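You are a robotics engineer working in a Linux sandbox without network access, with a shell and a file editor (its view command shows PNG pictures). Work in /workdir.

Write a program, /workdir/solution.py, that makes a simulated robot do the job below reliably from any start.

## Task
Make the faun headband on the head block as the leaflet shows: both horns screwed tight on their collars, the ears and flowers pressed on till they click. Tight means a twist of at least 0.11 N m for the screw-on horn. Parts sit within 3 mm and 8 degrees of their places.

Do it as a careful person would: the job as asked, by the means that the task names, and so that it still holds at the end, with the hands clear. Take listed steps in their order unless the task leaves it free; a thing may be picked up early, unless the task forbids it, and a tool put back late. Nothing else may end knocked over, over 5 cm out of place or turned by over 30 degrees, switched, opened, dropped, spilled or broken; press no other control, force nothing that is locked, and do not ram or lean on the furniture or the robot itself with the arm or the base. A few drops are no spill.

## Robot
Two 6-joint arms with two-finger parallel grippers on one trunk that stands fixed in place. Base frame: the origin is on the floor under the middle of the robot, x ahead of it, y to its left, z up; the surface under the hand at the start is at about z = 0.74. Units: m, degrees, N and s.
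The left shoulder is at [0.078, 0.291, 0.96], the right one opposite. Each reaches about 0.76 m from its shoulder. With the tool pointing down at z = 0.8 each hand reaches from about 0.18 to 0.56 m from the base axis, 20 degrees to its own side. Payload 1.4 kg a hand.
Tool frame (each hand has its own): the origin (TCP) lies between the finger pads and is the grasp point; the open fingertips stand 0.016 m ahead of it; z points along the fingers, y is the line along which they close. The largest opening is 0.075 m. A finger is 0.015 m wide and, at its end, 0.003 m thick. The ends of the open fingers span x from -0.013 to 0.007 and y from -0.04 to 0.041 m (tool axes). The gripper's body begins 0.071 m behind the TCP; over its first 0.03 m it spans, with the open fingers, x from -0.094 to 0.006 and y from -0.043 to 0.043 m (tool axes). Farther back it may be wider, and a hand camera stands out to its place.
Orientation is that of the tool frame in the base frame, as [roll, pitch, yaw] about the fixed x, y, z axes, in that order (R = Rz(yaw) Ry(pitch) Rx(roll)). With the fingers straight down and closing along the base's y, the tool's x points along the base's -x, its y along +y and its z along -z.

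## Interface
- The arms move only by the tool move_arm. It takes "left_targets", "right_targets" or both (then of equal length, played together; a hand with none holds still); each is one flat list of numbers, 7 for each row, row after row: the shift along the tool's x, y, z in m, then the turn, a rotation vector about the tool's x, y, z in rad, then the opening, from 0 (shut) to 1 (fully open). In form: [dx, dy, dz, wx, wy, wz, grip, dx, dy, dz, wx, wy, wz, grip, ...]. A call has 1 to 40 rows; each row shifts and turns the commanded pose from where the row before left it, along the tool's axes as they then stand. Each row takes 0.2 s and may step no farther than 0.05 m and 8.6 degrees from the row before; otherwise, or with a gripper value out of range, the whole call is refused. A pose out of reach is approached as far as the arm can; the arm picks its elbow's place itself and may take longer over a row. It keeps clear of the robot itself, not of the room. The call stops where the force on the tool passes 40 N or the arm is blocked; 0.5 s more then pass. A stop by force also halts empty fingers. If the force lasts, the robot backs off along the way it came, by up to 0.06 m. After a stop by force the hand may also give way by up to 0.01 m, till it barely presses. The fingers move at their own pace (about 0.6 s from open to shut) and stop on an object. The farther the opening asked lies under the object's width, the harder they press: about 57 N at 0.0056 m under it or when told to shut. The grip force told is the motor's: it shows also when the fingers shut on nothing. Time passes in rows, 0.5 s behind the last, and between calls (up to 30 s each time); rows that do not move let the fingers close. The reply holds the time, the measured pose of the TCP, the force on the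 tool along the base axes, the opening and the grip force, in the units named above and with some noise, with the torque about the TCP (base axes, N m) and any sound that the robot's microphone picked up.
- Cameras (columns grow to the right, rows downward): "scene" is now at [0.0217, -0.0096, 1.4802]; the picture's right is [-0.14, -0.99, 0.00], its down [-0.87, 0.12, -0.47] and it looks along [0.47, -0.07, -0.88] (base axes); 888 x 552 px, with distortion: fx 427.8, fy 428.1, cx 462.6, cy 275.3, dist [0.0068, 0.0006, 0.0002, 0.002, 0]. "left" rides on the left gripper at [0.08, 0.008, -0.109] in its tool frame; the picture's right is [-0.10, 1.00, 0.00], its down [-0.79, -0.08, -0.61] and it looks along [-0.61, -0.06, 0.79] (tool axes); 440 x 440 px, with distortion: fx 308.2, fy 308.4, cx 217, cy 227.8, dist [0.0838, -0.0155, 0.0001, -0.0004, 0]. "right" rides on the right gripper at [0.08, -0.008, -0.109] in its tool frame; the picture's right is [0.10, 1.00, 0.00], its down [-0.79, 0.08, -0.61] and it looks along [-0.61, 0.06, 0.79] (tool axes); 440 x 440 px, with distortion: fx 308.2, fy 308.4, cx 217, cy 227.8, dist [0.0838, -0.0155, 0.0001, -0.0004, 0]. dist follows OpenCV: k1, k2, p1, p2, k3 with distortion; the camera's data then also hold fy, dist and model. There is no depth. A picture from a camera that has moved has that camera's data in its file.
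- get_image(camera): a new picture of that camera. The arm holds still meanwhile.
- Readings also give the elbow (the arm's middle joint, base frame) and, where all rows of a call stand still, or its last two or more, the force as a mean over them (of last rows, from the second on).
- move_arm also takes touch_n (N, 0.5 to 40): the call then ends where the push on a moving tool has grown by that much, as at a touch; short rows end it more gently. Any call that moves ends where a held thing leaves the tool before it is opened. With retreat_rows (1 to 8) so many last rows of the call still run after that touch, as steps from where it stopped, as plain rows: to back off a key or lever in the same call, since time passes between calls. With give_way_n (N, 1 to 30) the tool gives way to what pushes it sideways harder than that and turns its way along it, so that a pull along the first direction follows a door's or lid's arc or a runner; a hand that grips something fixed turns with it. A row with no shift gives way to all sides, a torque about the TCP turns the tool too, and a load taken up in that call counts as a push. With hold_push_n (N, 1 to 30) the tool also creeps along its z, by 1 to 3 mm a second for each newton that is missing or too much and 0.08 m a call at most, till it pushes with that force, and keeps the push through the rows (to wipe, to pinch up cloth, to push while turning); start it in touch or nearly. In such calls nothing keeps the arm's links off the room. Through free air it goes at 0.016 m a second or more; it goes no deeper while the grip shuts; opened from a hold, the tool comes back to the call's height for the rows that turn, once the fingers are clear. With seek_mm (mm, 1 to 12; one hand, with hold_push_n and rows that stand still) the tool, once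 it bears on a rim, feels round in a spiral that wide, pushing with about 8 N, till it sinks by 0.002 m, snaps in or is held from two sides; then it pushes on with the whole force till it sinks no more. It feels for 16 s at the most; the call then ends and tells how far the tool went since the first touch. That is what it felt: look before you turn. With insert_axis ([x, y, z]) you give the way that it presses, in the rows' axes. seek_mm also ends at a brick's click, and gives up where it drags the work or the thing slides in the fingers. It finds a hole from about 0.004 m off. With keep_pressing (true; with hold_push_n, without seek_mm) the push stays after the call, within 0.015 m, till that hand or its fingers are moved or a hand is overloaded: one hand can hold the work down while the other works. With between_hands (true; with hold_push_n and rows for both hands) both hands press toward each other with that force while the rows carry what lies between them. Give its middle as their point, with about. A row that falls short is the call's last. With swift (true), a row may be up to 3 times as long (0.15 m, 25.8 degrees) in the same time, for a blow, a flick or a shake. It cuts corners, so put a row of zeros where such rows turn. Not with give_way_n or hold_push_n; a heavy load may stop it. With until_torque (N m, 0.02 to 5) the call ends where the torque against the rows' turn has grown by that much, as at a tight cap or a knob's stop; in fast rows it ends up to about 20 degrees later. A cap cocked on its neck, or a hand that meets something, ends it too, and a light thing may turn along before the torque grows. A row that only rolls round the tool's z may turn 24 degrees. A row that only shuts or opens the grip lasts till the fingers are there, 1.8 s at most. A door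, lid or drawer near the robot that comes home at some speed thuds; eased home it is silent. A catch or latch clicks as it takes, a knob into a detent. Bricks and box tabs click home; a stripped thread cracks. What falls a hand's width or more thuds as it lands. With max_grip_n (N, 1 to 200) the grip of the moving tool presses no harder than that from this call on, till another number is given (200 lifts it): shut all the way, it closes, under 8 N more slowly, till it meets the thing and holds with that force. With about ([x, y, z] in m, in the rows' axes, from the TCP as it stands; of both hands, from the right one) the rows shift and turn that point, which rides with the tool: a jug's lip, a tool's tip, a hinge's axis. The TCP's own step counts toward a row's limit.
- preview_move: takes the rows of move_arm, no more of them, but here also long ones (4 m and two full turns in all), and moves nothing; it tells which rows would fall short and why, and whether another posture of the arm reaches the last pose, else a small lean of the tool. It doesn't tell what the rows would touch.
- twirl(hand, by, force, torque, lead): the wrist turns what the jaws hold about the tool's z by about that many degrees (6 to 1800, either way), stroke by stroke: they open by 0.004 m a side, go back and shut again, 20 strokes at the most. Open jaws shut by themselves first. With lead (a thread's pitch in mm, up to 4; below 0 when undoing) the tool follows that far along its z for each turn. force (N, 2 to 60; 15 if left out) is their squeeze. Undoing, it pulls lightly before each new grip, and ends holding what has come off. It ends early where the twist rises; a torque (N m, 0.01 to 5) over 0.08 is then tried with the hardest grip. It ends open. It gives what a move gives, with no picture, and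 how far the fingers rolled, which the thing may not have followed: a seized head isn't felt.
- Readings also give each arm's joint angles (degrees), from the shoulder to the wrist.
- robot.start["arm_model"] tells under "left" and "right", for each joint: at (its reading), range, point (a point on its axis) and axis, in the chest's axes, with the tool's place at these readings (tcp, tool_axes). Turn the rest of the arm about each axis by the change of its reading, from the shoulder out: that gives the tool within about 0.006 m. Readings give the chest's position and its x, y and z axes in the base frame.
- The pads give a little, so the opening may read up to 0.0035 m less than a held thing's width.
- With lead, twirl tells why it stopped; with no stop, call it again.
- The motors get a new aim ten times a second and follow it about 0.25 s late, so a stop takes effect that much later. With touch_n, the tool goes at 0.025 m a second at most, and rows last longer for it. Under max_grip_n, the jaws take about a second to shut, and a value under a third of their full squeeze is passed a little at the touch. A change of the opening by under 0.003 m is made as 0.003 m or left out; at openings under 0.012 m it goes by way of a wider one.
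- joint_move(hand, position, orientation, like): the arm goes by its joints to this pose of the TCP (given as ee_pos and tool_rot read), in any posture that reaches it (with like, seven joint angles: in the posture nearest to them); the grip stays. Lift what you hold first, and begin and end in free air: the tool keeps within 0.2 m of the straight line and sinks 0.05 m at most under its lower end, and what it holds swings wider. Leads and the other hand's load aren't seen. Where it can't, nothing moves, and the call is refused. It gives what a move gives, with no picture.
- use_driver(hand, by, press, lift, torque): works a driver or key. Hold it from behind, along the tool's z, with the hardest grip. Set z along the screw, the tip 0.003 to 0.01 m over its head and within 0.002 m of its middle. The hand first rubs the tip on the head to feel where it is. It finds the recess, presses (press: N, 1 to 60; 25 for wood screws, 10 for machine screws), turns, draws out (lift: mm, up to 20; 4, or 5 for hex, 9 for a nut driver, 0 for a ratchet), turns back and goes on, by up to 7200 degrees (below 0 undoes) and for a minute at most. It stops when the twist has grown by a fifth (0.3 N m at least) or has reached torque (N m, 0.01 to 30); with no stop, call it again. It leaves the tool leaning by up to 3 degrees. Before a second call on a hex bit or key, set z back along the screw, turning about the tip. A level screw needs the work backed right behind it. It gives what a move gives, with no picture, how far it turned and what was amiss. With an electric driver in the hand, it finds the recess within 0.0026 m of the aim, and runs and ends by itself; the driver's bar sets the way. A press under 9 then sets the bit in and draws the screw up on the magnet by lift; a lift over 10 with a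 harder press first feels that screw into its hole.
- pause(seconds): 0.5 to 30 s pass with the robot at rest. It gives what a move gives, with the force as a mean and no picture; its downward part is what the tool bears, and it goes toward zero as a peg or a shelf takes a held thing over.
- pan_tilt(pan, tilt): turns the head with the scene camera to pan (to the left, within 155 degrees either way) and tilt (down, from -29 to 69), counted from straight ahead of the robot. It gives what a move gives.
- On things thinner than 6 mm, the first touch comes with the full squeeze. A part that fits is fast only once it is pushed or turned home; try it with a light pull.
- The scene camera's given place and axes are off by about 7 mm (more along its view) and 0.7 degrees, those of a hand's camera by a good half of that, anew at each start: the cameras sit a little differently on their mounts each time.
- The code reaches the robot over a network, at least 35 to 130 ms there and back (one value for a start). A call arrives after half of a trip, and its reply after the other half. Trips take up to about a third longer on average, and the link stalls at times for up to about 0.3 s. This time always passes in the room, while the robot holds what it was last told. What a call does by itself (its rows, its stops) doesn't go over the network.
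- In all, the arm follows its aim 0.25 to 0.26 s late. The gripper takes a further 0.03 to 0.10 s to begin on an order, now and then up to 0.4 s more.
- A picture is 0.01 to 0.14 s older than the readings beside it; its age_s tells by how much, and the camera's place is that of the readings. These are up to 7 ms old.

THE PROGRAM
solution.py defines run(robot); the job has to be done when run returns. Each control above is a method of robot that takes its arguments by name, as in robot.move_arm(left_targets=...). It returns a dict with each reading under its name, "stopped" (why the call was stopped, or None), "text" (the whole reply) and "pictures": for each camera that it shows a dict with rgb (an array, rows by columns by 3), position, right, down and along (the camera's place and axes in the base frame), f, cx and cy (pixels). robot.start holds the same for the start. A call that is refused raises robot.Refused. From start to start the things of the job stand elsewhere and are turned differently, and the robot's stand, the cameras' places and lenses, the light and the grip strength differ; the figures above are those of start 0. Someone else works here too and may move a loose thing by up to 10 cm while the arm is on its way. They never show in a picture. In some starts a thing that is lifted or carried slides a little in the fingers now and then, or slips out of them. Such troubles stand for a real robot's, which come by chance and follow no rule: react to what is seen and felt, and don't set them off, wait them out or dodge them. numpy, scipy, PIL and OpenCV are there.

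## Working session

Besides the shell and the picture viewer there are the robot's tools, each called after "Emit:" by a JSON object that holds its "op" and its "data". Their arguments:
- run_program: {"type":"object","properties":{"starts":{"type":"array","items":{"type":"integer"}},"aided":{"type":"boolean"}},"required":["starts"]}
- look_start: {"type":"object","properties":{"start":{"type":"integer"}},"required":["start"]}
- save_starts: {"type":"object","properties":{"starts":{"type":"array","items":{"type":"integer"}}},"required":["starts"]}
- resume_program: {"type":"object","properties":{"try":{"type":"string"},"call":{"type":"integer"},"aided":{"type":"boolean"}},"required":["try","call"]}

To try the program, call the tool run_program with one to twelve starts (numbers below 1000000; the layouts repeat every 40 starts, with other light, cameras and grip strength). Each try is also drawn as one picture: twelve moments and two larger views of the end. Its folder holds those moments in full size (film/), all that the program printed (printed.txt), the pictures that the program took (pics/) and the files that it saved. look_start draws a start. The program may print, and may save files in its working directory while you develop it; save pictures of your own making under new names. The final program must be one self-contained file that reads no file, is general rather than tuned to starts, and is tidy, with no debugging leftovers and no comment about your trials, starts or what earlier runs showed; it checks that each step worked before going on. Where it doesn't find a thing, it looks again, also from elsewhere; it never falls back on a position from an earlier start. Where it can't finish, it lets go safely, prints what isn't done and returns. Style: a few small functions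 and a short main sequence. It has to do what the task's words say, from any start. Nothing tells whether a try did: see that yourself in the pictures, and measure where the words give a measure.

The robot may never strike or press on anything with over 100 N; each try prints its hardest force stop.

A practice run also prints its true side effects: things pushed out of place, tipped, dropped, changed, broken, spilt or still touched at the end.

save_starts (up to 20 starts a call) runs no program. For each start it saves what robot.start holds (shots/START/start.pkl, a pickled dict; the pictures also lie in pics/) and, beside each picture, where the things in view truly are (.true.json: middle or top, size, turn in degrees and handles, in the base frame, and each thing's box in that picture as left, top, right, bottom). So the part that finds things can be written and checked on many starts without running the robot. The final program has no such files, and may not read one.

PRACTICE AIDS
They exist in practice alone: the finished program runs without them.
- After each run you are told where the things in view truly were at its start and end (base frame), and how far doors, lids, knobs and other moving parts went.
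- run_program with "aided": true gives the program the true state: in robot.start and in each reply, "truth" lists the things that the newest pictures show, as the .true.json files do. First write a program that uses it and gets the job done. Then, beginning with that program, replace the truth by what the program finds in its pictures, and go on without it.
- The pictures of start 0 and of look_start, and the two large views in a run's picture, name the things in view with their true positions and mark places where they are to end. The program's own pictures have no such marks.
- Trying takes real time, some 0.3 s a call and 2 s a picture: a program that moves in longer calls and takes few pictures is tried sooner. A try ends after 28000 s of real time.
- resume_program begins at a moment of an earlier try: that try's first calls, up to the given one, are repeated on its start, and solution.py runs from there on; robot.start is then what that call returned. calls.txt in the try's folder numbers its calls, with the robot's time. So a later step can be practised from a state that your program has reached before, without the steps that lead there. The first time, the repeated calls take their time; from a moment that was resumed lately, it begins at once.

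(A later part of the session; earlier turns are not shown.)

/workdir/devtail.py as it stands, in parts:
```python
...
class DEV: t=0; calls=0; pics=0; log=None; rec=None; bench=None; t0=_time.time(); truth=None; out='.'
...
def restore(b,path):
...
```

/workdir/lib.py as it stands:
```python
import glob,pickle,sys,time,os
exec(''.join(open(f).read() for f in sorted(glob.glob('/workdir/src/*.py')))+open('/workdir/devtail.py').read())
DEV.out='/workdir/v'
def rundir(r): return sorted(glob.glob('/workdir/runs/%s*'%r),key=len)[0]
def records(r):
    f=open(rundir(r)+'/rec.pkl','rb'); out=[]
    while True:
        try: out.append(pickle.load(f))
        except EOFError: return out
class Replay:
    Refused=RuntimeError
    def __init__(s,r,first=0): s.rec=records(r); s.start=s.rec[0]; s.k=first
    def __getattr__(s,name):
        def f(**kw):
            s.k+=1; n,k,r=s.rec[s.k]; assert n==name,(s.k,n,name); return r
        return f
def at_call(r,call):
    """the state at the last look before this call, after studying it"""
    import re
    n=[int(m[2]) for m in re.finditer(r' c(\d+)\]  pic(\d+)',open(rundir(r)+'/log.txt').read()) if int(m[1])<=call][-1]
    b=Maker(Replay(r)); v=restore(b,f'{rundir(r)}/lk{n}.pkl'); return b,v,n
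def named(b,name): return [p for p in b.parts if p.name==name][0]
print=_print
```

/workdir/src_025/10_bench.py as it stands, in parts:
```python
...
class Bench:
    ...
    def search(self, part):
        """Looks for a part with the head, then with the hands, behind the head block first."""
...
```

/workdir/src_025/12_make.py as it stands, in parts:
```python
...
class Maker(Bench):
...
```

Emit:
{"op": "run_program", "data": {"starts": [0,1,2,3,4,5,6,9,10,12,13,18], "aided": true}}

```text
start 0: the program ran to its end; ended at 3341 s after 1501 calls; force stops 0; side effects: none; picture: runs/025_start0/film.png
truly, at the start (base frame, m): vine headband middle [0.535, 0.23, 0.815], turned -90.0 degrees; moss collar middle [0.467, -0.432, 0.754], turned -49.0 degrees; moss collar middle [0.584, -0.186, 0.754], turned -167.0 degrees; screw-on horn middle [0.615, 0.139, 0.762], turned 90.0 degrees; left faun ear middle [0.346, 0.256, 0.753], turned 151.0 degrees; screw-on horn middle [0.447, -0.282, 0.761], turned 36.0 degrees; right faun ear middle [0.531, -0.239, 0.754], turned 13.0 degrees; red rose middle [0.461, -0.344, 0.761], turned -28.0 degrees; white daisy middle [0.413, 0.412, 0.752], turned -103.0 degrees; white daisy middle [0.331, 0.13, 0.752], turned -147.0 degrees; pink rose middle [0.453, 0.158, 0.761], turned 65.0 degrees; pink rose middle [0.377, -0.192, 0.761], turned -17.0 degrees; yellow sunflower middle [0.459, 0.292, 0.761], turned -85.0 degrees; head block middle [0.48, -0.025, 0.824], turned -90.0 degrees; dial thermometer middle [0.588, -0.555, 0.801], turned -90.0 degrees; headband board middle [0.48, -0.025, 0.754], turned -90.0 degrees
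truly, at the end (base frame, m): vine headband middle [0.461, -0.026, 0.855], turned -90.0 degrees; moss collar middle [0.48, -0.066, 0.907], turned -55.0 degrees; moss collar middle [0.48, 0.015, 0.907], turned -77.0 degrees; screw-on horn middle [0.485, 0.015, 0.949], turned -91.0 degrees; left faun ear middle [0.48, 0.089, 0.88], turned -90.0 degrees; screw-on horn middle [0.486, -0.067, 0.949], turned -89.0 degrees; right faun ear middle [0.481, -0.14, 0.88], turned -90.0 degrees; red rose middle [0.433, -0.026, 0.913], turned -1.0 degrees; white daisy middle [0.437, -0.06, 0.907], turned -93.0 degrees; white daisy middle [0.436, 0.008, 0.907], turned 154.0 degrees; pink rose middle [0.453, 0.158, 0.761], turned 65.0 degrees; pink rose middle [0.445, 0.04, 0.89], turned -17.0 degrees; yellow sunflower middle [0.48, -0.026, 0.919], turned -31.0 degrees; dial thermometer middle [0.588, -0.555, 0.801], turned -90.0 degrees; filling funnel middle [0.588, -0.65, 0.808], turned -90.0 degrees
left horn: it does not get tight
right ear: the fingers missed it
right pink rose: it is not where it was
right pink rose: it is nowhere to be seen
right pink rose: it is nowhere to be seen
right pink rose: it is nowhere to be seen
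right pink rose: it is nowhere to be seen
right pink rose: it is nowhere to be seen
right pink rose: it is nowhere to be seen
right pink rose: it is nowhere to be seen
FAILED Trouble('the right pink rose could not be fitted')
right daisy: it is not where it was
red rose: it is not where it was
The faun headband is made.

start 1: the program ran to its end; ended at 3866 s after 1917 calls; force stops 0; side effects: none; picture: runs/025_start1/film.png
truly, at the start (base frame, m): vine headband middle [0.52, 0.309, 0.811], turned 124.0 degrees; moss collar middle [0.434, -0.358, 0.754], turned 94.0 degrees; moss collar middle [0.354, -0.381, 0.754], turned 110.0 degrees; screw-on horn middle [0.519, 0.123, 0.76], turned 75.0 degrees; left faun ear middle [0.356, 0.167, 0.754], turned 98.0 degrees; screw-on horn middle [0.262, -0.231, 0.761], turned -155.0 degrees; right faun ear middle [0.509, -0.247, 0.753], turned -111.0 degrees; red rose middle [0.508, 0.004, 0.761], turned 41.0 degrees; white daisy middle [0.455, 0.17, 0.761], turned 101.0 degrees; white daisy middle [0.253, -0.301, 0.761], turned -24.0 degrees; pink rose middle [0.346, 0.27, 0.761], turned 9.0 degrees; pink rose middle [0.234, -0.124, 0.752], turned -129.0 degrees; yellow sunflower middle [0.385, 0.337, 0.761], turned -152.0 degrees; head block middle [0.38, -0.025, 0.824], turned -90.0 degrees; headband board middle [0.38, -0.025, 0.754], turned -90.0 degrees; headband leaflet middle [0.656, -0.019, 0.873], turned -89.0 degrees
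truly, at the end (base frame, m): vine headband middle [0.361, -0.025, 0.855], turned -90.0 degrees; moss collar middle [0.381, 0.016, 0.907], turned 172.0 degrees; moss collar middle [0.38, -0.066, 0.907], turned 152.0 degrees; screw-on horn middle [0.385, -0.067, 0.949], turned -92.0 degrees; left faun ear middle [0.382, 0.091, 0.879], turned -90.0 degrees; screw-on horn middle [0.386, 0.015, 0.949], turned -96.0 degrees; right faun ear middle [0.38, -0.14, 0.88], turned -89.0 degrees; red rose middle [0.334, -0.025, 0.913], turned 48.0 degrees; white daisy middle [0.337, 0.009, 0.907], turned 108.0 degrees; white daisy middle [0.336, -0.059, 0.907], turned 34.0 degrees; pink rose middle [0.346, 0.041, 0.89], turned 13.0 degrees; pink rose middle [0.345, -0.091, 0.89], turned -8.0 degrees; yellow sunflower middle [0.381, -0.026, 0.919], turned 141.0 degrees; dial thermometer middle [0.488, -0.555, 0.801], turned -90.0 degrees; filling funnel middle [0.488, -0.65, 0.808], turned -90.0 degrees; brown pellet cup middle [0.485, -0.77, 0.779], turned -90.0 degrees
right horn: it does not get tight
left horn: it does not get tight
left horn: it does not get tight
left horn: it does not get tight
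left horn: it does not get tight
left horn: it does not get tight
left horn: it does not get tight
left horn: it does not get tight
right ear: no grasp takes it to its seat
The faun headband is made.

start 2: the program ran to its end; ended at 3966 s after 1798 calls; force stops 0; side effects: fb band on the floor; fb collar0 on the floor; fb horn0 on the floor; fb collar1 on the floor; fb horn1 on the floor; fb ear1 on the floor; picture: runs/025_start2/film.png
truly, at the start (base frame, m): vine headband middle [0.564, 0.419, 0.811], turned -143.0 degrees; moss collar middle [0.4, -0.343, 0.754], turned -96.0 degrees; moss collar middle [0.598, -0.101, 0.754], turned 73.0 degrees; screw-on horn middle [0.574, -0.249, 0.761], turned -119.0 degrees; left faun ear middle [0.574, 0.229, 0.754], turned -31.0 degrees; screw-on horn middle [0.363, -0.149, 0.761], turned 126.0 degrees; right faun ear middle [0.493, -0.127, 0.754], turned -166.0 degrees; red rose middle [0.606, -0.014, 0.761], turned -179.0 degrees; white daisy middle [0.354, 0.083, 0.761], turned -134.0 degrees; white daisy middle [0.626, -0.27, 0.752], turned -81.0 degrees; pink rose middle [0.382, -0.047, 0.761], turned -68.0 degrees; pink rose middle [0.494, -0.226, 0.761], turned 149.0 degrees; yellow sunflower middle [0.469, 0.275, 0.761], turned -70.0 degrees; head block middle [0.48, 0.075, 0.824], turned -90.0 degrees; headband board middle [0.48, 0.075, 0.754], turned -90.0 degrees; dial thermometer middle [0.588, -0.455, 0.801], turned -90.0 degrees
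truly, at the end (base frame, m): vine headband middle [0.466, -0.612, 0.063], turned -91.0 degrees; moss collar middle [0.416, -0.567, 0.049], turned 30.0 degrees; screw-on horn middle [0.379, -0.642, 0.012], turned -95.0 degrees; left faun ear middle [0.438, -0.498, 0.081], turned -91.0 degrees; screw-on horn middle [0.381, -0.562, 0.027], turned -91.0 degrees; red rose middle [0.606, -0.013, 0.761], turned -179.0 degrees; white daisy middle [0.445, -0.569, 0.017], turned -65.0 degrees; white daisy middle [0.464, 0.021, 0.937], turned -104.0 degrees; yellow sunflower middle [0.469, 0.276, 0.761], turned -70.0 degrees; head block middle [0.478, 0.063, 0.824], turned -109.0 degrees; headband board middle [0.48, 0.076, 0.754], turned -90.0 degrees; headband leaflet middle [0.759, 0.041, 0.873], turned -91.0 degrees
left horn: it does not get tight
left horn: it does not get tight
left horn: it does not get tight
left horn: it does not get tight
left daisy: it is not where it was
left daisy: it is not where it was
left daisy: it is not where it was
left daisy: it is not where it was
left daisy: it is not where it was
left daisy: the right arm was stopped in row 11 (right hand): the arm was blocked; the commanded pose is now the measured one
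left daisy: it does not go onto its pin
left daisy: it does not go onto its pin
FAILED Trouble('the left daisy could not be fitted')
right daisy: it is not where it was
right daisy: it does not go onto its pin
TIMECAP

start 3: the program ran to its end; ended at 3331 s after 1502 calls; force stops 0; side effects: none; picture: runs/025_start3/film.png
truly, at the start (base frame, m): vine headband middle [0.506, 0.32, 0.815], turned 58.0 degrees; moss collar middle [0.532, -0.194, 0.754], turned 77.0 degrees; moss collar middle [0.441, -0.319, 0.745], turned 78.0 degrees; screw-on horn middle [0.615, -0.048, 0.762], turned 90.0 degrees; left faun ear middle [0.419, 0.565, 0.75], turned 43.0 degrees; screw-on horn middle [0.466, -0.218, 0.761], turned -126.0 degrees; right faun ear middle [0.444, -0.017, 0.756], turned -150.0 degrees; red rose middle [0.5, -0.282, 0.761], turned 41.0 degrees; white daisy middle [0.331, 0.449, 0.752], turned -35.0 degrees; white daisy middle [0.351, 0.183, 0.761], turned 139.0 degrees; pink rose middle [0.608, -0.192, 0.761], turned 104.0 degrees; yellow sunflower middle [0.337, 0.05, 0.752], turned -54.0 degrees; filling funnel middle [0.588, -0.5, 0.808], turned -90.0 degrees; head block middle [0.48, 0.125, 0.824], turned -90.0 degrees; headband board middle [0.48, 0.125, 0.754], turned -90.0 degrees; cup rack middle [0.7, -0.47, 0.783], turned -90.0 degrees
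truly, at the end (base frame, m): vine headband middle [0.461, 0.124, 0.855], turned -90.0 degrees; moss collar middle [0.479, 0.165, 0.907], turned 141.0 degrees; moss collar middle [0.48, 0.084, 0.907], turned 46.0 degrees; screw-on horn middle [0.485, 0.165, 0.949], turned -92.0 degrees; left faun ear middle [0.48, 0.241, 0.879], turned -90.0 degrees; screw-on horn middle [0.486, 0.083, 0.949], turned -89.0 degrees; right faun ear middle [0.482, 0.009, 0.88], turned -88.0 degrees; red rose middle [0.433, 0.124, 0.913], turned 74.0 degrees; white daisy middle [0.436, 0.158, 0.907], turned -5.0 degrees; white daisy middle [0.436, 0.09, 0.907], turned 128.0 degrees; pink rose middle [0.446, 0.058, 0.89], turned 138.0 degrees; pink rose middle [0.445, 0.19, 0.89], turned 153.0 degrees; yellow sunflower middle [0.48, 0.124, 0.919], turned 40.0 degrees; filling funnel middle [0.588, -0.5, 0.808], turned -90.0 degrees
left horn: it does not get tight
left horn: it does not get tight
right daisy: it does not go onto its pin
sunflower: it is not where it was
sunflower: it is not where it was
The faun headband is made.

start 4: the program ran to its end; ended at 3059 s after 1419 calls; force stops 0; side effects: none; picture: runs/025_start4/film.png
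truly, at the start (base frame, m): vine headband middle [0.537, 0.414, 0.815], turned -38.0 degrees; moss collar middle [0.606, 0.133, 0.754], turned 43.0 degrees; moss collar middle [0.496, -0.25, 0.754], turned -110.0 degrees; screw-on horn middle [0.361, -0.194, 0.761], turned -166.0 degrees; left faun ear middle [0.542, 0.2, 0.754], turned 16.0 degrees; screw-on horn middle [0.623, -0.162, 0.76], turned 60.0 degrees; right faun ear middle [0.423, -0.085, 0.754], turned 65.0 degrees; red rose middle [0.346, -0.136, 0.761], turned 29.0 degrees; white daisy middle [0.332, 0.044, 0.751], turned -31.0 degrees; white daisy middle [0.347, -0.316, 0.761], turned 29.0 degrees; pink rose middle [0.61, 0.016, 0.761], turned -70.0 degrees; pink rose middle [0.331, -0.06, 0.752], turned 119.0 degrees; yellow sunflower middle [0.286, 0.131, 0.752], turned 80.0 degrees; head block middle [0.48, 0.075, 0.824], turned -90.0 degrees; headband board middle [0.48, 0.075, 0.754], turned -90.0 degrees
truly, at the end (base frame, m): vine headband middle [0.462, 0.076, 0.855], turned -90.0 degrees; moss collar middle [0.48, 0.035, 0.907], turned 49.0 degrees; moss collar middle [0.481, 0.116, 0.907], turned -125.0 degrees; screw-on horn middle [0.487, 0.117, 0.949], turned -90.0 degrees; left faun ear middle [0.481, 0.19, 0.88], turned -90.0 degrees; screw-on horn middle [0.486, 0.034, 0.949], turned -92.0 degrees; right faun ear middle [0.483, -0.039, 0.88], turned -87.0 degrees; red rose middle [0.434, 0.076, 0.913], turned 38.0 degrees; white daisy middle [0.437, 0.042, 0.907], turned 177.0 degrees; white daisy middle [0.437, 0.11, 0.909], turned 75.0 degrees; pink rose middle [0.446, 0.142, 0.89], turned -119.0 degrees; pink rose middle [0.446, 0.01, 0.89], turned 69.0 degrees; yellow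 sunflower middle [0.481, 0.076, 0.919], turned -49.0 degrees; dial thermometer middle [0.588, -0.455, 0.801], turned -90.0 degrees; filling funnel middle [0.588, -0.55, 0.808], turned -90.0 degrees
left daisy: the right arm was stopped in row 11 (right hand): the arm was blocked; the commanded pose is now the measured one
left daisy: it does not go onto its pin
right daisy: it is not where it was
right daisy: it is not where it was
sunflower: it does not go onto its pin
The faun headband is made.

start 5: the program ran to its end; ended at 3488 s after 1696 calls; force stops 0; side effects: none; picture: runs/025_start5/film.png
truly, at the start (base frame, m): vine headband middle [0.414, 0.408, 0.811], turned -16.0 degrees; moss collar middle [0.214, 0.002, 0.754], turned 158.0 degrees; moss collar middle [0.454, 0.061, 0.754], turned 116.0 degrees; screw-on horn middle [0.301, 0.288, 0.761], turned -26.0 degrees; left faun ear middle [0.207, 0.295, 0.753], turned 113.0 degrees; screw-on horn middle [0.365, -0.251, 0.761], turned -1.0 degrees; right faun ear middle [0.427, -0.034, 0.754], turned -45.0 degrees; red rose middle [0.201, -0.317, 0.752], turned -89.0 degrees; white daisy middle [0.346, 0.509, 0.761], turned -88.0 degrees; white daisy middle [0.409, -0.185, 0.761], turned -174.0 degrees; pink rose middle [0.182, 0.459, 0.752], turned -144.0 degrees; pink rose middle [0.279, 0.009, 0.761], turned 60.0 degrees; yellow sunflower middle [0.199, 0.568, 0.752], turned 78.0 degrees; dial thermometer middle [0.438, -0.405, 0.801], turned -90.0 degrees; filling funnel middle [0.438, -0.5, 0.808], turned -90.0 degrees; cup rack middle [0.55, -0.47, 0.783], turned -90.0 degrees
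truly, at the end (base frame, m): vine headband middle [0.311, 0.126, 0.855], turned -90.0 degrees; moss collar middle [0.33, 0.085, 0.907], turned -108.0 degrees; moss collar middle [0.33, 0.166, 0.907], turned 118.0 degrees; screw-on horn middle [0.336, 0.166, 0.949], turned -92.0 degrees; left faun ear middle [0.18, 0.286, 0.751], turned 123.0 degrees; screw-on horn middle [0.335, 0.084, 0.949], turned -94.0 degrees; right faun ear middle [0.331, 0.011, 0.88], turned -86.0 degrees; red rose middle [0.283, 0.126, 0.913], turned -89.0 degrees; white daisy middle [0.287, 0.16, 0.907], turned -72.0 degrees; white daisy middle [0.286, 0.092, 0.907], turned 88.0 degrees; pink rose middle [0.296, 0.192, 0.89], turned -28.0 degrees; pink rose middle [0.295, 0.06, 0.89], turned 39.0 degrees; yellow sunflower middle [0.33, 0.125, 0.919], turned -45.0 degrees; filling funnel middle [0.438, -0.5, 0.808], turned -90.0 degrees; dial thermometer middle [0.438, -0.405, 0.801], turned -90.0 degrees; brown pellet cup middle [0.435, -0.62, 0.779], turned -90.0 degrees
left ear: the fingers missed it
left ear: the fingers missed it
left ear: the fingers missed it
left ear: it is not where it was
left ear: it is not where it was
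left ear: it is not where it was
left ear: it is not where it was
left ear: it is not where it was
FAILED Trouble('the left ear could not be fitted')
right daisy: it is not where it was
The faun headband is made.

start 6: the program ran to its end; ended at 3769 s after 1631 calls; force stops 1, the hardest at 52 N; side effects: none; picture: runs/025_start6/film.png
truly, at the start (base frame, m): vine headband middle [0.435, 0.23, 0.815], turned -90.0 degrees; moss collar middle [0.239, -0.232, 0.752], turned 94.0 degrees; moss collar middle [0.524, -0.301, 0.751], turned 154.0 degrees; screw-on horn middle [0.229, -0.129, 0.752], turned -130.0 degrees; left faun ear middle [0.233, 0.072, 0.751], turned -177.0 degrees; screw-on horn middle [0.247, -0.326, 0.761], turned -91.0 degrees; right faun ear middle [0.326, -0.439, 0.753], turned 115.0 degrees; red rose middle [0.25, -0.431, 0.761], turned 6.0 degrees; white daisy middle [0.501, 0.312, 0.761], turned 60.0 degrees; white daisy middle [0.397, -0.14, 0.761], turned 158.0 degrees; pink rose middle [0.257, 0.406, 0.752], turned 161.0 degrees; pink rose middle [0.445, -0.386, 0.761], turned -11.0 degrees; yellow sunflower middle [0.26, -0.007, 0.761], turned -68.0 degrees; head block middle [0.38, -0.025, 0.824], turned -90.0 degrees; headband board middle [0.38, -0.025, 0.754], turned -90.0 degrees; dial thermometer middle [0.488, -0.555, 0.801], turned -90.0 degrees
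truly, at the end (base frame, m): vine headband middle [0.361, -0.025, 0.855], turned -90.0 degrees; moss collar middle [0.38, 0.016, 0.907], turned 167.0 degrees; moss collar middle [0.38, -0.066, 0.907], turned -138.0 degrees; screw-on horn middle [0.386, 0.016, 0.949], turned -93.0 degrees; left faun ear middle [0.381, 0.09, 0.88], turned -90.0 degrees; screw-on horn middle [0.385, -0.066, 0.949], turned -92.0 degrees; right faun ear middle [0.381, -0.139, 0.88], turned -87.0 degrees; red rose middle [0.334, -0.025, 0.913], turned 14.0 degrees; white daisy middle [0.337, 0.009, 0.907], turned 19.0 degrees; white daisy middle [0.336, -0.059, 0.907], turned 0.0 degrees; pink rose middle [0.346, 0.041, 0.89], turned -9.0 degrees; pink rose middle [0.345, -0.091, 0.89], turned 135.0 degrees; yellow sunflower middle [0.381, -0.025, 0.919], turned 17.0 degrees; dial thermometer middle [0.488, -0.555, 0.801], turned -90.0 degrees; filling funnel middle [0.488, -0.65, 0.808], turned -90.0 degrees; brown pellet cup middle [0.485, -0.77, 0.779], turned -90.0 degrees
right horn: the right arm was stopped in row 7 (right hand): the held thing left the tool; the commanded pose is now the measured one
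right daisy: it does not go onto its pin
right daisy: it does not go onto its pin
right daisy: it does not go onto its pin
right daisy: the right arm was stopped in row 8 (right hand): the force on the tool passed its limit at 52 N (the readings are from after the stop); the commanded pose is now the measured one
right daisy: it does not go onto its pin
The faun headband is made.

start 9: the program ran to its end; ended at 2515 s after 1101 calls; force stops 0; side effects: none; picture: runs/025_start9/film.png
truly, at the start (base frame, m): vine headband middle [0.485, 0.395, 0.815], turned -25.0 degrees; moss collar middle [0.28, -0.072, 0.75], turned -122.0 degrees; screw-on horn middle [0.471, -0.215, 0.761], turned 178.0 degrees; left faun ear middle [0.413, 0.514, 0.754], turned -169.0 degrees; screw-on horn middle [0.478, 0.003, 0.761], turned -53.0 degrees; right faun ear middle [0.396, -0.095, 0.756], turned 79.0 degrees; red rose middle [0.296, -0.236, 0.761], turned 130.0 degrees; white daisy middle [0.288, 0.56, 0.752], turned 179.0 degrees; white daisy middle [0.398, -0.181, 0.761], turned 105.0 degrees; pink rose middle [0.534, 0.271, 0.761], turned 159.0 degrees; pink rose middle [0.657, -0.178, 0.751], turned 108.0 degrees; yellow sunflower middle [0.413, 0.28, 0.761], turned -147.0 degrees; head block middle [0.43, 0.125, 0.824], turned -90.0 degrees; headband board middle [0.43, 0.125, 0.754], turned -90.0 degrees
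truly, at the end (base frame, m): vine headband middle [0.411, 0.126, 0.855], turned -91.0 degrees; moss collar middle [0.432, 0.167, 0.907], turned 46.0 degrees; moss collar middle [0.431, 0.084, 0.907], turned 170.0 degrees; screw-on horn middle [0.435, 0.084, 0.949], turned -91.0 degrees; left faun ear middle [0.433, 0.24, 0.88], turned -91.0 degrees; screw-on horn middle [0.437, 0.166, 0.949], turned -94.0 degrees; right faun ear middle [0.43, 0.011, 0.88], turned -89.0 degrees; red rose middle [0.384, 0.126, 0.913], turned 141.0 degrees; white daisy middle [0.387, 0.16, 0.907], turned 64.0 degrees; white daisy middle [0.386, 0.092, 0.907], turned 137.0 degrees; pink rose middle [0.397, 0.192, 0.89], turned 127.0 degrees; pink rose middle [0.395, 0.06, 0.89], turned -69.0 degrees; yellow sunflower middle [0.431, 0.125, 0.919], turned -98.0 degrees; filling funnel middle [0.538, -0.5, 0.808], turned -90.0 degrees; dial thermometer middle [0.538, -0.405, 0.801], turned -90.0 degrees; brown pellet cup middle [0.535, -0.62, 0.779], turned -90.0 degrees
The faun headband is made.

start 10: the program ran to its end; ended at 3049 s after 1436 calls; force stops 0; side effects: none; picture: runs/025_start10/film.png
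truly, at the start (base frame, m): vine headband middle [0.485, 0.23, 0.815], turned -90.0 degrees; moss collar middle [0.282, 0.121, 0.75], turned 58.0 degrees; moss collar middle [0.395, -0.219, 0.754], turned 68.0 degrees; screw-on horn middle [0.47, -0.408, 0.761], turned 87.0 degrees; left faun ear middle [0.4, 0.127, 0.754], turned -121.0 degrees; screw-on horn middle [0.485, -0.188, 0.761], turned -66.0 degrees; right faun ear middle [0.307, -0.302, 0.754], turned -48.0 degrees; white daisy middle [0.399, 0.295, 0.761], turned 35.0 degrees; white daisy middle [0.297, -0.082, 0.761], turned 117.0 degrees; pink rose middle [0.297, 0.322, 0.761], turned 19.0 degrees; pink rose middle [0.303, -0.397, 0.761], turned -17.0 degrees; yellow sunflower middle [0.375, 0.379, 0.761], turned 41.0 degrees; head block middle [0.43, -0.025, 0.824], turned -90.0 degrees; headband board middle [0.43, -0.025, 0.754], turned -90.0 degrees
truly, at the end (base frame, m): vine headband middle [0.411, -0.026, 0.855], turned -90.0 degrees; moss collar middle [0.431, 0.015, 0.907], turned 130.0 degrees; moss collar middle [0.43, -0.067, 0.907], turned 6.0 degrees; screw-on horn middle [0.436, -0.067, 0.949], turned -91.0 degrees; left faun ear middle [0.431, 0.089, 0.88], turned -89.0 degrees; screw-on horn middle [0.436, 0.015, 0.949], turned -90.0 degrees; right faun ear middle [0.432, -0.14, 0.88], turned -88.0 degrees; red rose middle [0.384, -0.026, 0.913], turned 145.0 degrees; white daisy middle [0.387, 0.008, 0.907], turned -27.0 degrees; white daisy middle [0.387, -0.06, 0.907], turned 160.0 degrees; pink rose middle [0.396, 0.04, 0.89], turned 17.0 degrees; pink rose middle [0.396, -0.092, 0.89], turned 143.0 degrees; yellow sunflower middle [0.431, -0.026, 0.919], turned -42.0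 degrees; dial thermometer middle [0.538, -0.555, 0.801], turned -90.0 degrees; filling funnel middle [0.538, -0.65, 0.808], turned -90.0 degrees
left horn: it does not get tight
right horn: it does not get tight
right horn: it does not get tight
right ear: the left arm was stopped in row 6 (left hand): the held thing left the tool; the commanded pose is now the measured one
The faun headband is made.

start 12: the program ran to its end; ended at 2954 s after 1327 calls; force stops 0; side effects: none; picture: runs/025_start12/film.png
truly, at the start (base frame, m): vine headband middle [0.46, 0.302, 0.815], turned 80.0 degrees; moss collar middle [0.569, -0.139, 0.752], turned -90.0 degrees; moss collar middle [0.413, -0.342, 0.754], turned 136.0 degrees; screw-on horn middle [0.562, 0.093, 0.762], turned 62.0 degrees; left faun ear middle [0.368, 0.423, 0.754], turned 118.0 degrees; screw-on horn middle [0.527, -0.262, 0.761], turned -19.0 degrees; right faun ear middle [0.433, -0.218, 0.754], turned 42.0 degrees; red rose middle [0.499, -0.341, 0.761], turned -4.0 degrees; white daisy middle [0.496, 0.156, 0.761], turned 80.0 degrees; white daisy middle [0.387, -0.107, 0.761], turned 38.0 degrees; pink rose middle [0.28, -0.134, 0.752], turned 49.0 degrees; pink rose middle [0.317, 0.113, 0.761], turned 16.0 degrees; yellow sunflower middle [0.309, -0.025, 0.761], turned 121.0 degrees; head block middle [0.43, 0.025, 0.824], turned -90.0 degrees; dial thermometer middle [0.538, -0.505, 0.801], turned -90.0 degrees; headband board middle [0.43, 0.025, 0.754], turned -90.0 degrees
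truly, at the end (base frame, m): vine headband middle [0.411, 0.025, 0.855], turned -90.0 degrees; moss collar middle [0.431, 0.065, 0.907], turned -8.0 degrees; moss collar middle [0.43, -0.016, 0.907], turned 156.0 degrees; screw-on horn middle [0.436, 0.066, 0.949], turned -89.0 degrees; left faun ear middle [0.431, 0.14, 0.88], turned -91.0 degrees; screw-on horn middle [0.435, -0.016, 0.949], turned -90.0 degrees; right faun ear middle [0.43, -0.09, 0.88], turned -90.0 degrees; red rose middle [0.384, 0.025, 0.913], turned 30.0 degrees; white daisy middle [0.387, 0.059, 0.907], turned -176.0 degrees; white daisy middle [0.386, -0.009, 0.907], turned 1.0 degrees; pink rose middle [0.395, -0.041, 0.89], turned -4.0 degrees; pink rose middle [0.396, 0.091, 0.89], turned 32.0 degrees; yellow sunflower middle [0.431, 0.025, 0.919], turned 24.0 degrees; dial thermometer middle [0.538, -0.505, 0.801], turned -90.0 degrees; filling funnel middle [0.538, -0.6, 0.808], turned -90.0 degrees; brown pellet cup middle [0.535, -0.72, 0.779], turned -90.0 degrees
left horn: it does not get tight
left horn: it does not get tight
right horn: it does not get tight
The faun headband is made.

start 13: the program ran to its end; ended at 2650 s after 1213 calls; force stops 0; side effects: fb horn0 on the floor; picture: runs/025_start13/film.png
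truly, at the start (base frame, m): vine headband middle [0.503, 0.428, 0.815], turned 156.0 degrees; moss collar middle [0.563, -0.189, 0.754], turned 82.0 degrees; moss collar middle [0.415, -0.16, 0.754], turned -13.0 degrees; screw-on horn middle [0.291, 0.001, 0.752], turned -41.0 degrees; left faun ear middle [0.334, 0.215, 0.751], turned 95.0 degrees; screw-on horn middle [0.333, -0.34, 0.756], turned 69.0 degrees; right faun ear middle [0.548, -0.314, 0.754], turned -102.0 degrees; red rose middle [0.332, -0.19, 0.751], turned 83.0 degrees; white daisy middle [0.627, 0.319, 0.752], turned -15.0 degrees; white daisy middle [0.331, 0.112, 0.752], turned -121.0 degrees; pink rose middle [0.452, 0.305, 0.761], turned -107.0 degrees; pink rose middle [0.456, -0.304, 0.761], turned 121.0 degrees; yellow sunflower middle [0.353, 0.36, 0.761], turned 86.0 degrees; dial thermometer middle [0.588, -0.505, 0.801], turned -90.0 degrees; head block middle [0.48, 0.025, 0.824], turned -90.0 degrees; headband board middle [0.48, 0.025, 0.754], turned -90.0 degrees
truly, at the end (base frame, m): vine headband middle [0.457, 0.025, 0.855], turned -90.0 degrees; moss collar middle [0.473, -0.017, 0.908], turned 166.0 degrees; moss collar middle [0.474, 0.065, 0.908], turned -90.0 degrees; screw-on horn middle [0.39, -0.199, 0.012], turned -20.0 degrees; left faun ear middle [0.476, 0.139, 0.881], turned -90.0 degrees; screw-on horn middle [0.476, 0.066, 0.95], turned -87.0 degrees; right faun ear middle [0.476, -0.09, 0.881], turned -89.0 degrees; red rose middle [0.426, 0.025, 0.911], turned 158.0 degrees; white daisy middle [0.43, 0.059, 0.905], turned 2.0 degrees; white daisy middle [0.43, -0.009, 0.905], turned 177.0 degrees; pink rose middle [0.44, 0.091, 0.889], turned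 -105.0 degrees; pink rose middle [0.44, -0.041, 0.889], turned 126.0 degrees; yellow sunflower middle [0.473, 0.024, 0.919], turned 166.0 degrees; dial thermometer middle [0.588, -0.505, 0.801], turned -90.0 degrees; filling funnel middle [0.588, -0.6, 0.808], turned -90.0 degrees
left horn: the left arm was stopped in row 7 (left hand): the held thing left the tool; the commanded pose is now the measured one
left horn: it is not where it was
left horn: it is not where it was
left horn: it is not where it was
right horn: no hand reaches it
right horn: no hand reaches it
right horn: no hand reaches it
right horn: no hand reaches it
FAILED Trouble('the right horn could not be fitted')
left horn: it does not get tight
left horn: it does not get tight
Not finished: the headband does not stand straight. Still to fit: right horn

start 18: the program ran to its end; ended at 4287 s after 1786 calls; force stops 0; side effects: none; picture: runs/025_start18/film.png
truly, at the start (base frame, m): vine headband middle [0.431, 0.205, 0.811], turned -3.0 degrees; moss collar middle [0.402, 0.117, 0.754], turned -153.0 degrees; moss collar middle [0.541, -0.32, 0.754], turned 161.0 degrees; screw-on horn middle [0.577, -0.183, 0.761], turned 8.0 degrees; left faun ear middle [0.422, 0.379, 0.754], turned -113.0 degrees; screw-on horn middle [0.48, -0.352, 0.761], turned 115.0 degrees; right faun ear middle [0.501, -0.182, 0.756], turned -168.0 degrees; red rose middle [0.405, -0.197, 0.761], turned 163.0 degrees; white daisy middle [0.534, 0.296, 0.761], turned 177.0 degrees; white daisy middle [0.447, -0.27, 0.761], turned 12.0 degrees; pink rose middle [0.743, 0.268, 0.751], turned -112.0 degrees; pink rose middle [0.416, -0.069, 0.761], turned -162.0 degrees; yellow sunflower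 middle [0.522, 0.371, 0.761], turned 151.0 degrees; dial thermometer middle [0.638, -0.505, 0.801], turned -90.0 degrees; filling funnel middle [0.638, -0.6, 0.808], turned -90.0 degrees
truly, at the end (base frame, m): vine headband middle [0.608, -0.194, 0.766], turned -104.0 degrees; moss collar middle [0.578, -0.143, 0.802], turned 102.0 degrees; moss collar middle [0.558, -0.223, 0.803], turned -129.0 degrees; screw-on horn middle [0.542, -0.134, 0.823], turned -105.0 degrees; left faun ear middle [0.621, -0.078, 0.792], turned -104.0 degrees; screw-on horn middle [0.522, -0.213, 0.824], turned -103.0 degrees; right faun ear middle [0.564, -0.301, 0.795], turned -104.0 degrees; red rose middle [0.405, -0.197, 0.761], turned 163.0 degrees; white daisy middle [0.56, -0.147, 0.762], turned -117.0 degrees; white daisy middle [0.544, -0.213, 0.763], turned 66.0 degrees; pink rose middle [0.587, -0.121, 0.764], turned 150.0 degrees; pink rose middle [0.554, -0.248, 0.766], turned -102.0 degrees; yellow sunflower middle [1.137, -0.416, 0.751], turned -18.0 degrees; head block middle [0.522, 0.018, 0.824], turned -66.0 degrees; headband board middle [0.53, 0.025, 0.754], turned -90.0 degrees; headband leaflet middle [0.811, -0.044, 0.873], turned -95.0 degrees
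left horn: it does not get tight
left horn: it does not get tight
left horn: it does not get tight
right horn: the right arm was stopped in row 10 (right hand): the held thing left the tool; the commanded pose is now the measured one
left ear: the fingers missed it
left ear: it is not where it was
right daisy: the right arm was stopped in row 11 (right hand): the arm was blocked; the commanded pose is now the measured one
right daisy: the right arm fell short
right daisy: it is not where it was
right daisy: it is not where it was
right daisy: it is not where it was
right daisy: it is not where it was
right daisy: it is not where it was
right daisy: it is not where it was
FAILED Trouble('the right daisy could not be fitted')
sunflower: it does not go onto its pin
sunflower: the fingers missed it
sunflower: the fingers missed it
sunflower: the fingers missed it
sunflower: the fingers missed it
sunflower: the fingers missed it
sunflower: the fingers missed it
sunflower: the fingers missed it
FAILED Trouble('the sunflower could not be fitted')
TIMECAP
```

```bash
cd /workdir; for s in 0 1 2 3 4 5 6 9 10 12 13 18; do echo -n "$s: "; grep CHECKPOINT runs/025_start$s/log.txt | awk '{t=$0; sub(/^\[ */,"",t); split(t,a," "); printf "%d ", a[1]-p; p=a[1]; l=$(NF-2)" "$NF} END{print "| cpu,min",l}'; done; for s in 0 1 2 3 4 5 6 9 10 12 13 18; do grep TWIST runs/025_start$s/log.txt | sed "s/^\[ *[0-9.]* /$s /; s/TWIST//; s/0\././g; s/, / /g" | tr -s ' ' | cut -c1-150 | head -5; done
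```

```text
0: 114 67 81 131 747 542 254 402 79 613 111 79 98 | cpu,min 589 89
1: 122 118 68 74 892 1298 325 257 73 115 108 226 90 76 | cpu,min 726 122
2: 117 67 76 63 1161 537 317 222 86 78 | cpu,min 460 84
3: 124 77 126 74 1009 502 262 242 113 133 105 248 209 84 | cpu,min 704 93
4: 114 61 85 83 479 577 295 212 94 68 406 156 328 77 | cpu,min 671 82
5: 114 62 91 97 1295 556 577 76 74 92 132 99 199 | cpu,min 617 90
6: 120 66 108 78 512 737 244 590 70 84 871 83 92 96 | cpu,min 1049 106
9: 114 59 77 87 577 516 275 224 79 90 87 126 87 91 | cpu,min 513 67
10: 115 60 91 80 606 939 225 361 76 88 104 103 100 80 | cpu,min 573 92
12: 119 66 78 83 860 598 246 249 109 84 94 106 108 92 | cpu,min 598 86
13: 116 83 94 79 1120 176 243 84 80 92 115 86 158 | cpu,min 562 67
18: 111 69 77 72 965 643 322 243 96 86 96 | cpu,min 597 84
0 c387] .28 False [-.01 -.03 .03 .0 -.04 .02 -.02 -.01 .01 .0 .08 .0 -.02 -.04 -.03] [14.7 -.1 3.4 2.2 2.8 -2. ] 32.5
0 c406] .22 False [.02 .06 -.02 -.03 -.02 -.01 -.02 -.06 .0 .05 .06 .03 -.01 -.02 .06] [14.4 .2 3.2 .5 2.6 -.3] 31.4
0 c425] .17 False [.07 -.04 .01 .04 -.03 .05 .06 .06 .08 .08 .0 .04 .01 .05 .01] [14.5 .1 3.4 1. 2.5 .5] 31.4
0 c460] .28 False [-.01 .04 .02 .03 .07 -.02 -.03 -.02 .04 -.01 -.01 -.02 .02 .04 -.07] [14.7 .1 3.5 1.3 2.2 -. ] 31.8
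0 c479] .22 False [.06 .04 .0 .03 -.04 .05 -.08 .02 -.03 .0 -.04 .02 .0 .02 .02] [14.5 .2 3. 1. 2.2 -.1] 31.4
1 c345] .28 False [-.03 -.02 -.05 .05 .07 .07 .05 -.04 .01 .08 .03 .01 .02 -.02 .0] [14.7 -. 3.5 1.2 2.6 -.7] 31.2
1 c367] .22 False [.02 .04 .03 .03 -.06 -.01 .05 .01 .08 -.01 .02 .0 .02 -.06 -.05] [14.6 -.1 2.9 .8 4. -.2] 31.9
1 c410] .28 False [-.03 .03 .01 .04 .05 -.1 .04 .09 -.11 .07 -.06 -.08 .06 .06 .0] [14.4 . 2.9 .7 3.9 .2] 31.2
1 c432] .22 False [-.01 -.04 -.02 .05 .01 .02 -.02 .03 .02 .04 .02 -.18 -.01 .04 -.05] [14.5 -.1 3.2 1. 2.9 -.1] 31.9
1 c478] .28 False [.02 -.02 .04 -.08 .09 .01 .08 .1 -.1 .0 .04 -.02 .02 -.01 -.05] [14.5 .1 2.7 1.2 3.8 -.1] 31.0
2 c289] .28 False [.01 .02 .02 .01 .03 -.01 .05 .08 .07 .0 .05 .09 .06 .04 .0] [14.7 -.1 2.8 1. 1.5 .6] 31.2
2 c315] .28 False [-.01 -.01 .05 .01 .08 .03 .05 .08 .14 .05 .07 -.05 .03 .01 .05] [14.7 -.3 3.2 1.2 2. 1. ] 31.2
2 c337] .22 False [-.01 .04 .0 .07 .02 -.03 .09 .06 .07 .04 .04 .03 .03 .08 .05] [14.6 -.1 3.5 1.2 1.6 1.2] 31.2
2 c357] .17 False [.03 -.02 .03 .02 .07 .02 .07 .11 .07 .07 .07 -.02 .02 .06 .11] [14.7 -.2 3.4 1.1 1.8 1.5] 31.0
2 c387] .28 False [-.01 .02 .02 -.02 .06 .03 -.03 .01 .08 .07 .06 .09 .06 .01 .1] [14.8 -.1 2.9 .2 2. .6] 29.6
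3 c393] .28 False [-.02 .01 .03 -.07 -.01 .05 .07 .07 .01 .08 .13 .11 .01 .01 .06] [14.4 -.7 2.9 -.3 1.8 -.2] 31.2
3 c420] .28 False [-.03 -.01 -.01 .03 .05 .0 .09 .0 .08 .11 -.05 -.04 -.07 .06 .0] [14.8 -.8 2.9 -.1 1.8 -.4] 31.9
3 c440] .22 False [.04 -.04 -.03 -.06 -.02 .0 .08 .04 .07 -.01 -.09 .02 .04 -.04 .02] [14.8 -.6 2.9 .1 1.8 -.2] 31.2
3 c460] .17 False [-.01 -.04 .03 .07 -.02 .09 .04 .07 .08 .03 .05 .08 .04 .05 .0] [14.5 -.5 2.9 .2 1.9 .1] 31.2
3 c495] .28 False [.0 -.03 .06 .01 .04 .1 .0 .0 -.06 -.01 .01 .02 .02 .06 .1] [14.3 -.7 2.7 -. 1. .3] 31.5
4 c366] .28 True [.13 -.04 .12 .12 .38] [ 4.4 -.3 1. . 2. .9] 3.7
4 c593] .28 True [.18 .13 .2 .42] [ 3.4 -.3 -.1 . 2.1 . ] 31.0
5 c749] .28 False [-.05 -.04 -.01 -.07 -.08 -.04 -.07 -.06 .01 -.03 -.04 -.05 -.05 -.05 -.06] [14.4 -.8 2.5 -2.4 2. 1.3] 3.3
5 c875] .28 False [.0 .04 .05 .05 .09 -.03 .09 -.01 -.05 -.04 -.05 -.01 -.04 -.06 .0] [14.6 -.5 2.8 -1.4 2.7 .9] 31.2
5 c905] .28 True [.16 .09 .16 .12 .04 .1 .63] [ 6. -.8 .9 -.1 2.2 .4] 3.9
5 c1162] .28 True [.17 .24 .17 .42] [ 3.7 -.7 .3 -.2 1.3 1.2] 3.9
6 c394] .28 True [.03 .23 .2 .31] [ 3.7 -.1 1. .1 2.5 .3] 3.5
6 c653] .28 True [.02 .0 .01 .03 .01 .0 .13 .08 .47] [ 7.9 -.8 1.6 -1.3 4.7 .5] 3.5
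9 c383] .28 True [.42] [ .7 -.1 .4 -.4 -.1 .4] 31.0
9 c592] .28 True [.2 .88] [ 1.6 .1 -.4 -.1 2.3 -.3] 32.0
10 c304] .28 False [.07 .03 -.04 .0 .02 -.05 .06 .05 .03 .01 .01 .05 .02 .07 .07] [14.5 .2 3.2 -.6 1.6 -.2] 31.7
10 c323] .22 False [-.01 .02 -.02 .0 .01 .01 .04 .03 .05 .02 .0 .0 -.03 -.03 -.02] [14.6 .3 3.3 .3 2.2 -.2] 31.3
10 c345] .17 False [.01 .05 .03 .04 .03 .12 -.01 .04 .02 .04 .02 .02 .03 .0 -.01] [14.7 .1 3.3 .3 1.7 -.9] 31.7
10 c429] .28 True [.78] [ .8 -.2 .3 -.9 .4 .8] 31.7
10 c557] .28 False [.02 .03 .01 .07 .01 .02 -.02 -.02 -.04 -.06 -.02 -.05 -.03 .03 .05] [14.4 -.2 2.8 -.2 2.9 .1] 31.7
12 c367] .28 False [.03 -.01 -.08 .02 .03 .07 -.01 .0 .04 .04 .02 .04 .05 .02 .0] [14.6 -.3 3.4 .1 2.2 .3] 31.1
12 c387] .22 False [.02 .02 .03 -.02 -.02 .05 -.03 .08 .05 .04 -.03 .08 .01 -.01 -.03] [14.6 -.2 3.3 .7 2.1 .4] 31.4
12 c409] .17 False [-.01 .04 .05 .05 .05 .02 .09 .03 .07 .01 .02 -.01 .03 .01 .01] [15. -. 2.3 .7 .8 -.2] 31.9
12 c458] .28 False [.04 -.01 -.01 .04 -.02 .05 .0 -.01 .02 .08 .11 .0 .07 .04 .11] [14.5 .2 3.3 -.4 2.5 .6] 31.1
12 c478] .22 False [.02 -.06 .05 -.02 .04 .06 -.05 .06 .04 .1 .09 .0 -.06 .03 .06] [14.6 .2 3.4 -. 1.8 .3] 31.1
13 c399] .28 False [-.01 .04 .01 .0 .1 .05 .08 -.01 .07 .04 .07 .02 .12 .11 .08] [14.3 -.8 3.3 -.6 2.7 1.3] 31.9
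13 c421] .22 False [-.01 .01 -.02 .04 .1 .11 .05 .07 .11 .01 .09 .03 .1 .04 .0] [14.4 -.9 3.1 -.2 2.8 1. ] 31.5
13 c442] .17 False [.01 .03 .01 .0 .04 .09 .13 .08 .06 -.02 .06 .01 .05 .01 .03] [14.2 -.6 3.3 -.8 2.8 .5] 31.2
13 c477] .28 False [-.02 .02 -.01 .01 .05 .06 .07 .03 .05 .01 -.02 .08 .06 .06 .02] [14.3 .1 3.4 -.1 2.6 .7] 31.5
13 c497] .22 False [.02 .03 .02 .1 -.01 .09 .07 .08 .08 .05 .08 .09 .03 -.06 .05] [14.2 -.1 2.9 -.7 1.6 .6] 31.2
18 c341] .28 False [.05 .02 .04 .06 .04 .12 .05 -.02 .03 .04 -.1 .03 .06 -.1 -.05] [14.6 -.3 3. .9 3.1 -.3] 31.7
18 c361] .22 False [.04 .12 .04 -.01 -.04 .03 .04 -.03 -.04 .13 .0 -.03 .04 -.01 -.04] [14.4 -.5 3.1 1.2 2.6 -.3] 31.7
18 c383] .17 False [.01 .01 .03 .01 -.03 .05 -.01 .04 .05 -.03 .0 .03 -.01 .03 .03] [14.3 -.3 2.6 1.4 2.3 .6] 31.0
18 c417] .28 False [.01 -.01 .03 .03 .0 .04 -.01 -.04 -.07 -.05 .11 .0 -.01 -.02 .02] [14.6 -. 3.6 .7 1.3 .5] 31.7
18 c439] .22 False [.01 .0 .06 .04 .13 -.04 .05 .09 .1 -.01 .08 .11 .05 .08 .1] [14.3 -.4 2.6 -.2 1.4 .7] 31.7
```

```bash
cd /workdir && cat > w6.py <<'E'
from lib import *
import re
for run in sys.argv[1:]:
    b=Maker(Replay(run)); last=None; sh=[]
    for l in open(rundir(run)+'/log.txt'):
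        if m:=re.search(r'\]  pic(\d+)',l): n=int(m[1]); line=l
        if m:=re.search(r'horn as \S+ (\S+)',l): sh.append(m[1][1:])
        if 'TWIST' in l: print('T' if 'True' in l else 'F',end=' ')
        if m:=re.search(r'STAYED_BEHIND (\w+ horn) (\w+) \[(.*?)\]',l):
            name=m[1]; v=restore(b,f'{rundir(run)}/lk{n}.pkl'); h=named(b,name); o=list(map(float,m[3].split()))
            if name!=last: print('\n',run,name,n); last=name; cnt=0
            ts=[t for t in DEV.truth if 'horn' in t['name'] and np.linalg.norm(1000*np.array(t['centre'])-h.centre)<40]; cnt+=1
            ty=round((ts[0]['yaw']+90+180)%360-180) if ts else 0
            if cnt<19: print(f'{ty}:{(o[2]-ty+180)%360-180:.0f}z{o[5]}'+('('+'v'.join(sh)+')' if sh else ''),end=' ')
            sh=[]
E
python w6.py 025_start0 025_start1 025_start2 025_start10 025_start12 | cut -c1-700
```

```text
 025_start0 left horn 106
172:-5z5.4 40:-7z5.2 -92:-3z4.7 167:-36z4.4 42:-47z4.0 -89:-40z3.8 168:-72z3.9(.37v.6) 45:-83z3.5 -76:-92z3.1(.62v.48) F -91:-90z2.9(.63v.63) F -105:-91z2.8(.6v.51) F -119:-92z2.7(.63v.54) 165:58z2.3(.31v.3) F 151:56z2.2(.4v.43) F 136:56z2.2(.28v.47) 6:24z1.6(.83v.52) F -9:23z1.6 -68:17z1.5(.71v.75) T 
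 025_start0 right horn 159
154:-16z5.6 22:-21z5.0 -107:-8z5.0 118:-7z4.4 -7:-10z3.7 -134:-16z3.8(.33v.64) 93:-8z3.5(.4v.72) -37:-4z3.1(.52v.83) -162:-20z2.8(.33v.8) 71:-30z2.5(.4v.54) -18:-9z2.0(.78v.64) F -33:-4z2.1(.58v.88) -157:-21z1.8(.26v.86) 72:-30z1.4(.4v.59) -17:-10z0.8(.89v.76) F -31:-6z0.9(.66v.88) -159:-18z0.7(.32v.75) 73:-30z0.3(.42v.52) T 
 025_start1 right horn 106
-177:-42z5.5 58:-47z5.1 -62:-57z4.8 -162:-77z4.2 79:-88z3.9 -45:-95z3.5(.53v.37) F -59:-96z3.5(.51v.41) F -74:-96z3.4(.36v.4) -162:-138z3.1(.31v.37) 81:-143z2.4(.48v.58) -42:-151z2.0(.49v.36) F -57:-150z2.0(.48v.49) F -72:-157z2.1(.37v.68) -167:167z1.8 142:168z1.6(.34v.41) 24:155z1.3(.8v.35) F 10:154z1.2(.87v.38) F -5:154z1.2(.84v.48) F T 
 025_start1 left horn 160
165:-31z5.8 35:-40z5.4 -96:-49z5.0 165:-88z4.8 36:-98z4.4 -93:-109z4.0 164:-145z3.3 36:-156z2.9(.42v.52) -91:-168z2.6(.48v.4) F -106:-168z2.5(.45v.26) F -115:-174z2.5(.55v.32) F -129:172z2.2(.6v.6) 114:107z2.6(.25v.42) -20:107z2.2(.84v.36) F -35:107z2.2(.74v.35) F -49:106z2.2(.73v.36) F -63:105z2.1(.68v.53) -102:54z2.2(.44v.42) F F F F F F F F F F F F F F F F T 
 025_start2 left horn 89
175:-41z5.6 44:-45z5.2 -86:-39z4.8 179:-85z4.5 50:-91z4.1 -66:-109z3.8 -180:-138z3.5(.37v.53) 50:-142z3.1(.42v.35) F 38:-144z3.1(.47v.53) -95:-146z2.8(.57v.37) F -109:-147z2.7(.61v.32) F -123:-148z2.7(.62v.47) F -138:-158z2.8(.56v.65) 96:-167z2.4(.36v.32) F 82:-168z2.4(.35v.38) F 68:-169z2.4(.41v.42) F 54:-177z2.5(.45v.59) -69:172z2.1(.57v.34) F F F F F F F F F F F F T 
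 025_start2 right horn 172
138:-0z5.2 8:-4z4.7 -131:-2z4.3 95:-2z4.0 -38:-3z3.6 -169:-9z3.2(.28v.88) 61:-2z2.7(.43v.75) -69:-1z2.5(.37v.89) -180:-25z1.9(.32v.8) 49:-25z1.2 -20:-22z1.1(.74v.61) F -34:-8z0.9(.52v.78) -168:-10z0.7(.31v.83) 59:-0z0.3(.38v.82) -45:-2z0.1(.39v.85) -177:-7z-0.2(.27v.89) 51:-0z-0.8(.48v.76) 0:-49z-1.1(.8v.43) T 
 025_start10 left horn 89
165:-30z6.0 37:-31z5.4 -94:-36z4.9 165:-70z4.6 31:-71z4.2 -102:-71z4.0 160:-107z3.8 30:-112z3.4(.43v.26) F 17:-117z3.5(.82v.43) F 2:-117z3.5(.84v.46) F -13:-116z3.3(.9v.66) -142:-3z2.9(.63v.79) 87:-5z2.3(.35v.84) -41:-0z1.7(.77v.9) -171:-1z1.6(.69v.89) 63:-0z1.3(.35v.87) -43:2z0.7(.75v.88) -173:1z0.5(.59v.8) T 
 025_start10 right horn 138
-175:-48z5.4 65:-64z5.1 -49:-85z4.6 -149:-109z3.8 84:-118z3.5(.39v.48) -32:-137z3.1(.63v.46) F -47:-137z3.0(.43v.45) F -61:-138z3.0(.34v.4) -165:-169z2.6(.28v.33) 77:174z2.2(.4v.39) F 63:173z2.2(.38v.45) -39:136z1.4(.8v.53) F -53:137z1.6(.47v.59) -166:119z1.2(.27v.3) 79:99z0.8(.45v.33) F 64:99z0.8(.47v.36) F 50:99z0.8(.54v.41) F 36:98z0.7(.62v.43) F F F F T 
 025_start12 left horn 105
164:-27z6.0 41:-27z5.7 -87:-34z5.3 167:-62z4.9 43:-72z4.6 -78:-91z4.2 169:-113z3.9 44:-122z3.5(.43v.37) F 29:-122z3.5(.65v.49) F 15:-123z3.4(.95v.49) F 0:-127z3.2(.89v.59) -129:-3z2.8(.5v.79) 155:-63z2.6(.28v.56) 22:-65z2.2(.67v.32) F 8:-65z2.2(.89v.42) F -7:-65z2.1(.94v.42) F -21:-66z2.1(.88v.46) -155:2z2.3(.5v.87) T 
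 025_start12 right horn 161
132:-0z6.0 0:-4z5.3 -136:-3z5.0 88:-5z4.5 -42:-4z4.1 -170:-14z3.7 54:-7z2.8(.53v.8) -73:-8z2.6(.37v.72) -176:-44z2.1(.29v.68) 55:-56z1.7 9:-55z1.5(.84v.42) F -7:-54z1.5(.87v.46) F -22:-54z1.5(.8v.42) F -37:-55z1.4(.66v.43) -163:-5z2.1(.34v.81) 68:-4z1.4(.39v.86) -38:-1z1.0(.41v.91) -159:-14z0.7(.29v.85) T 
```

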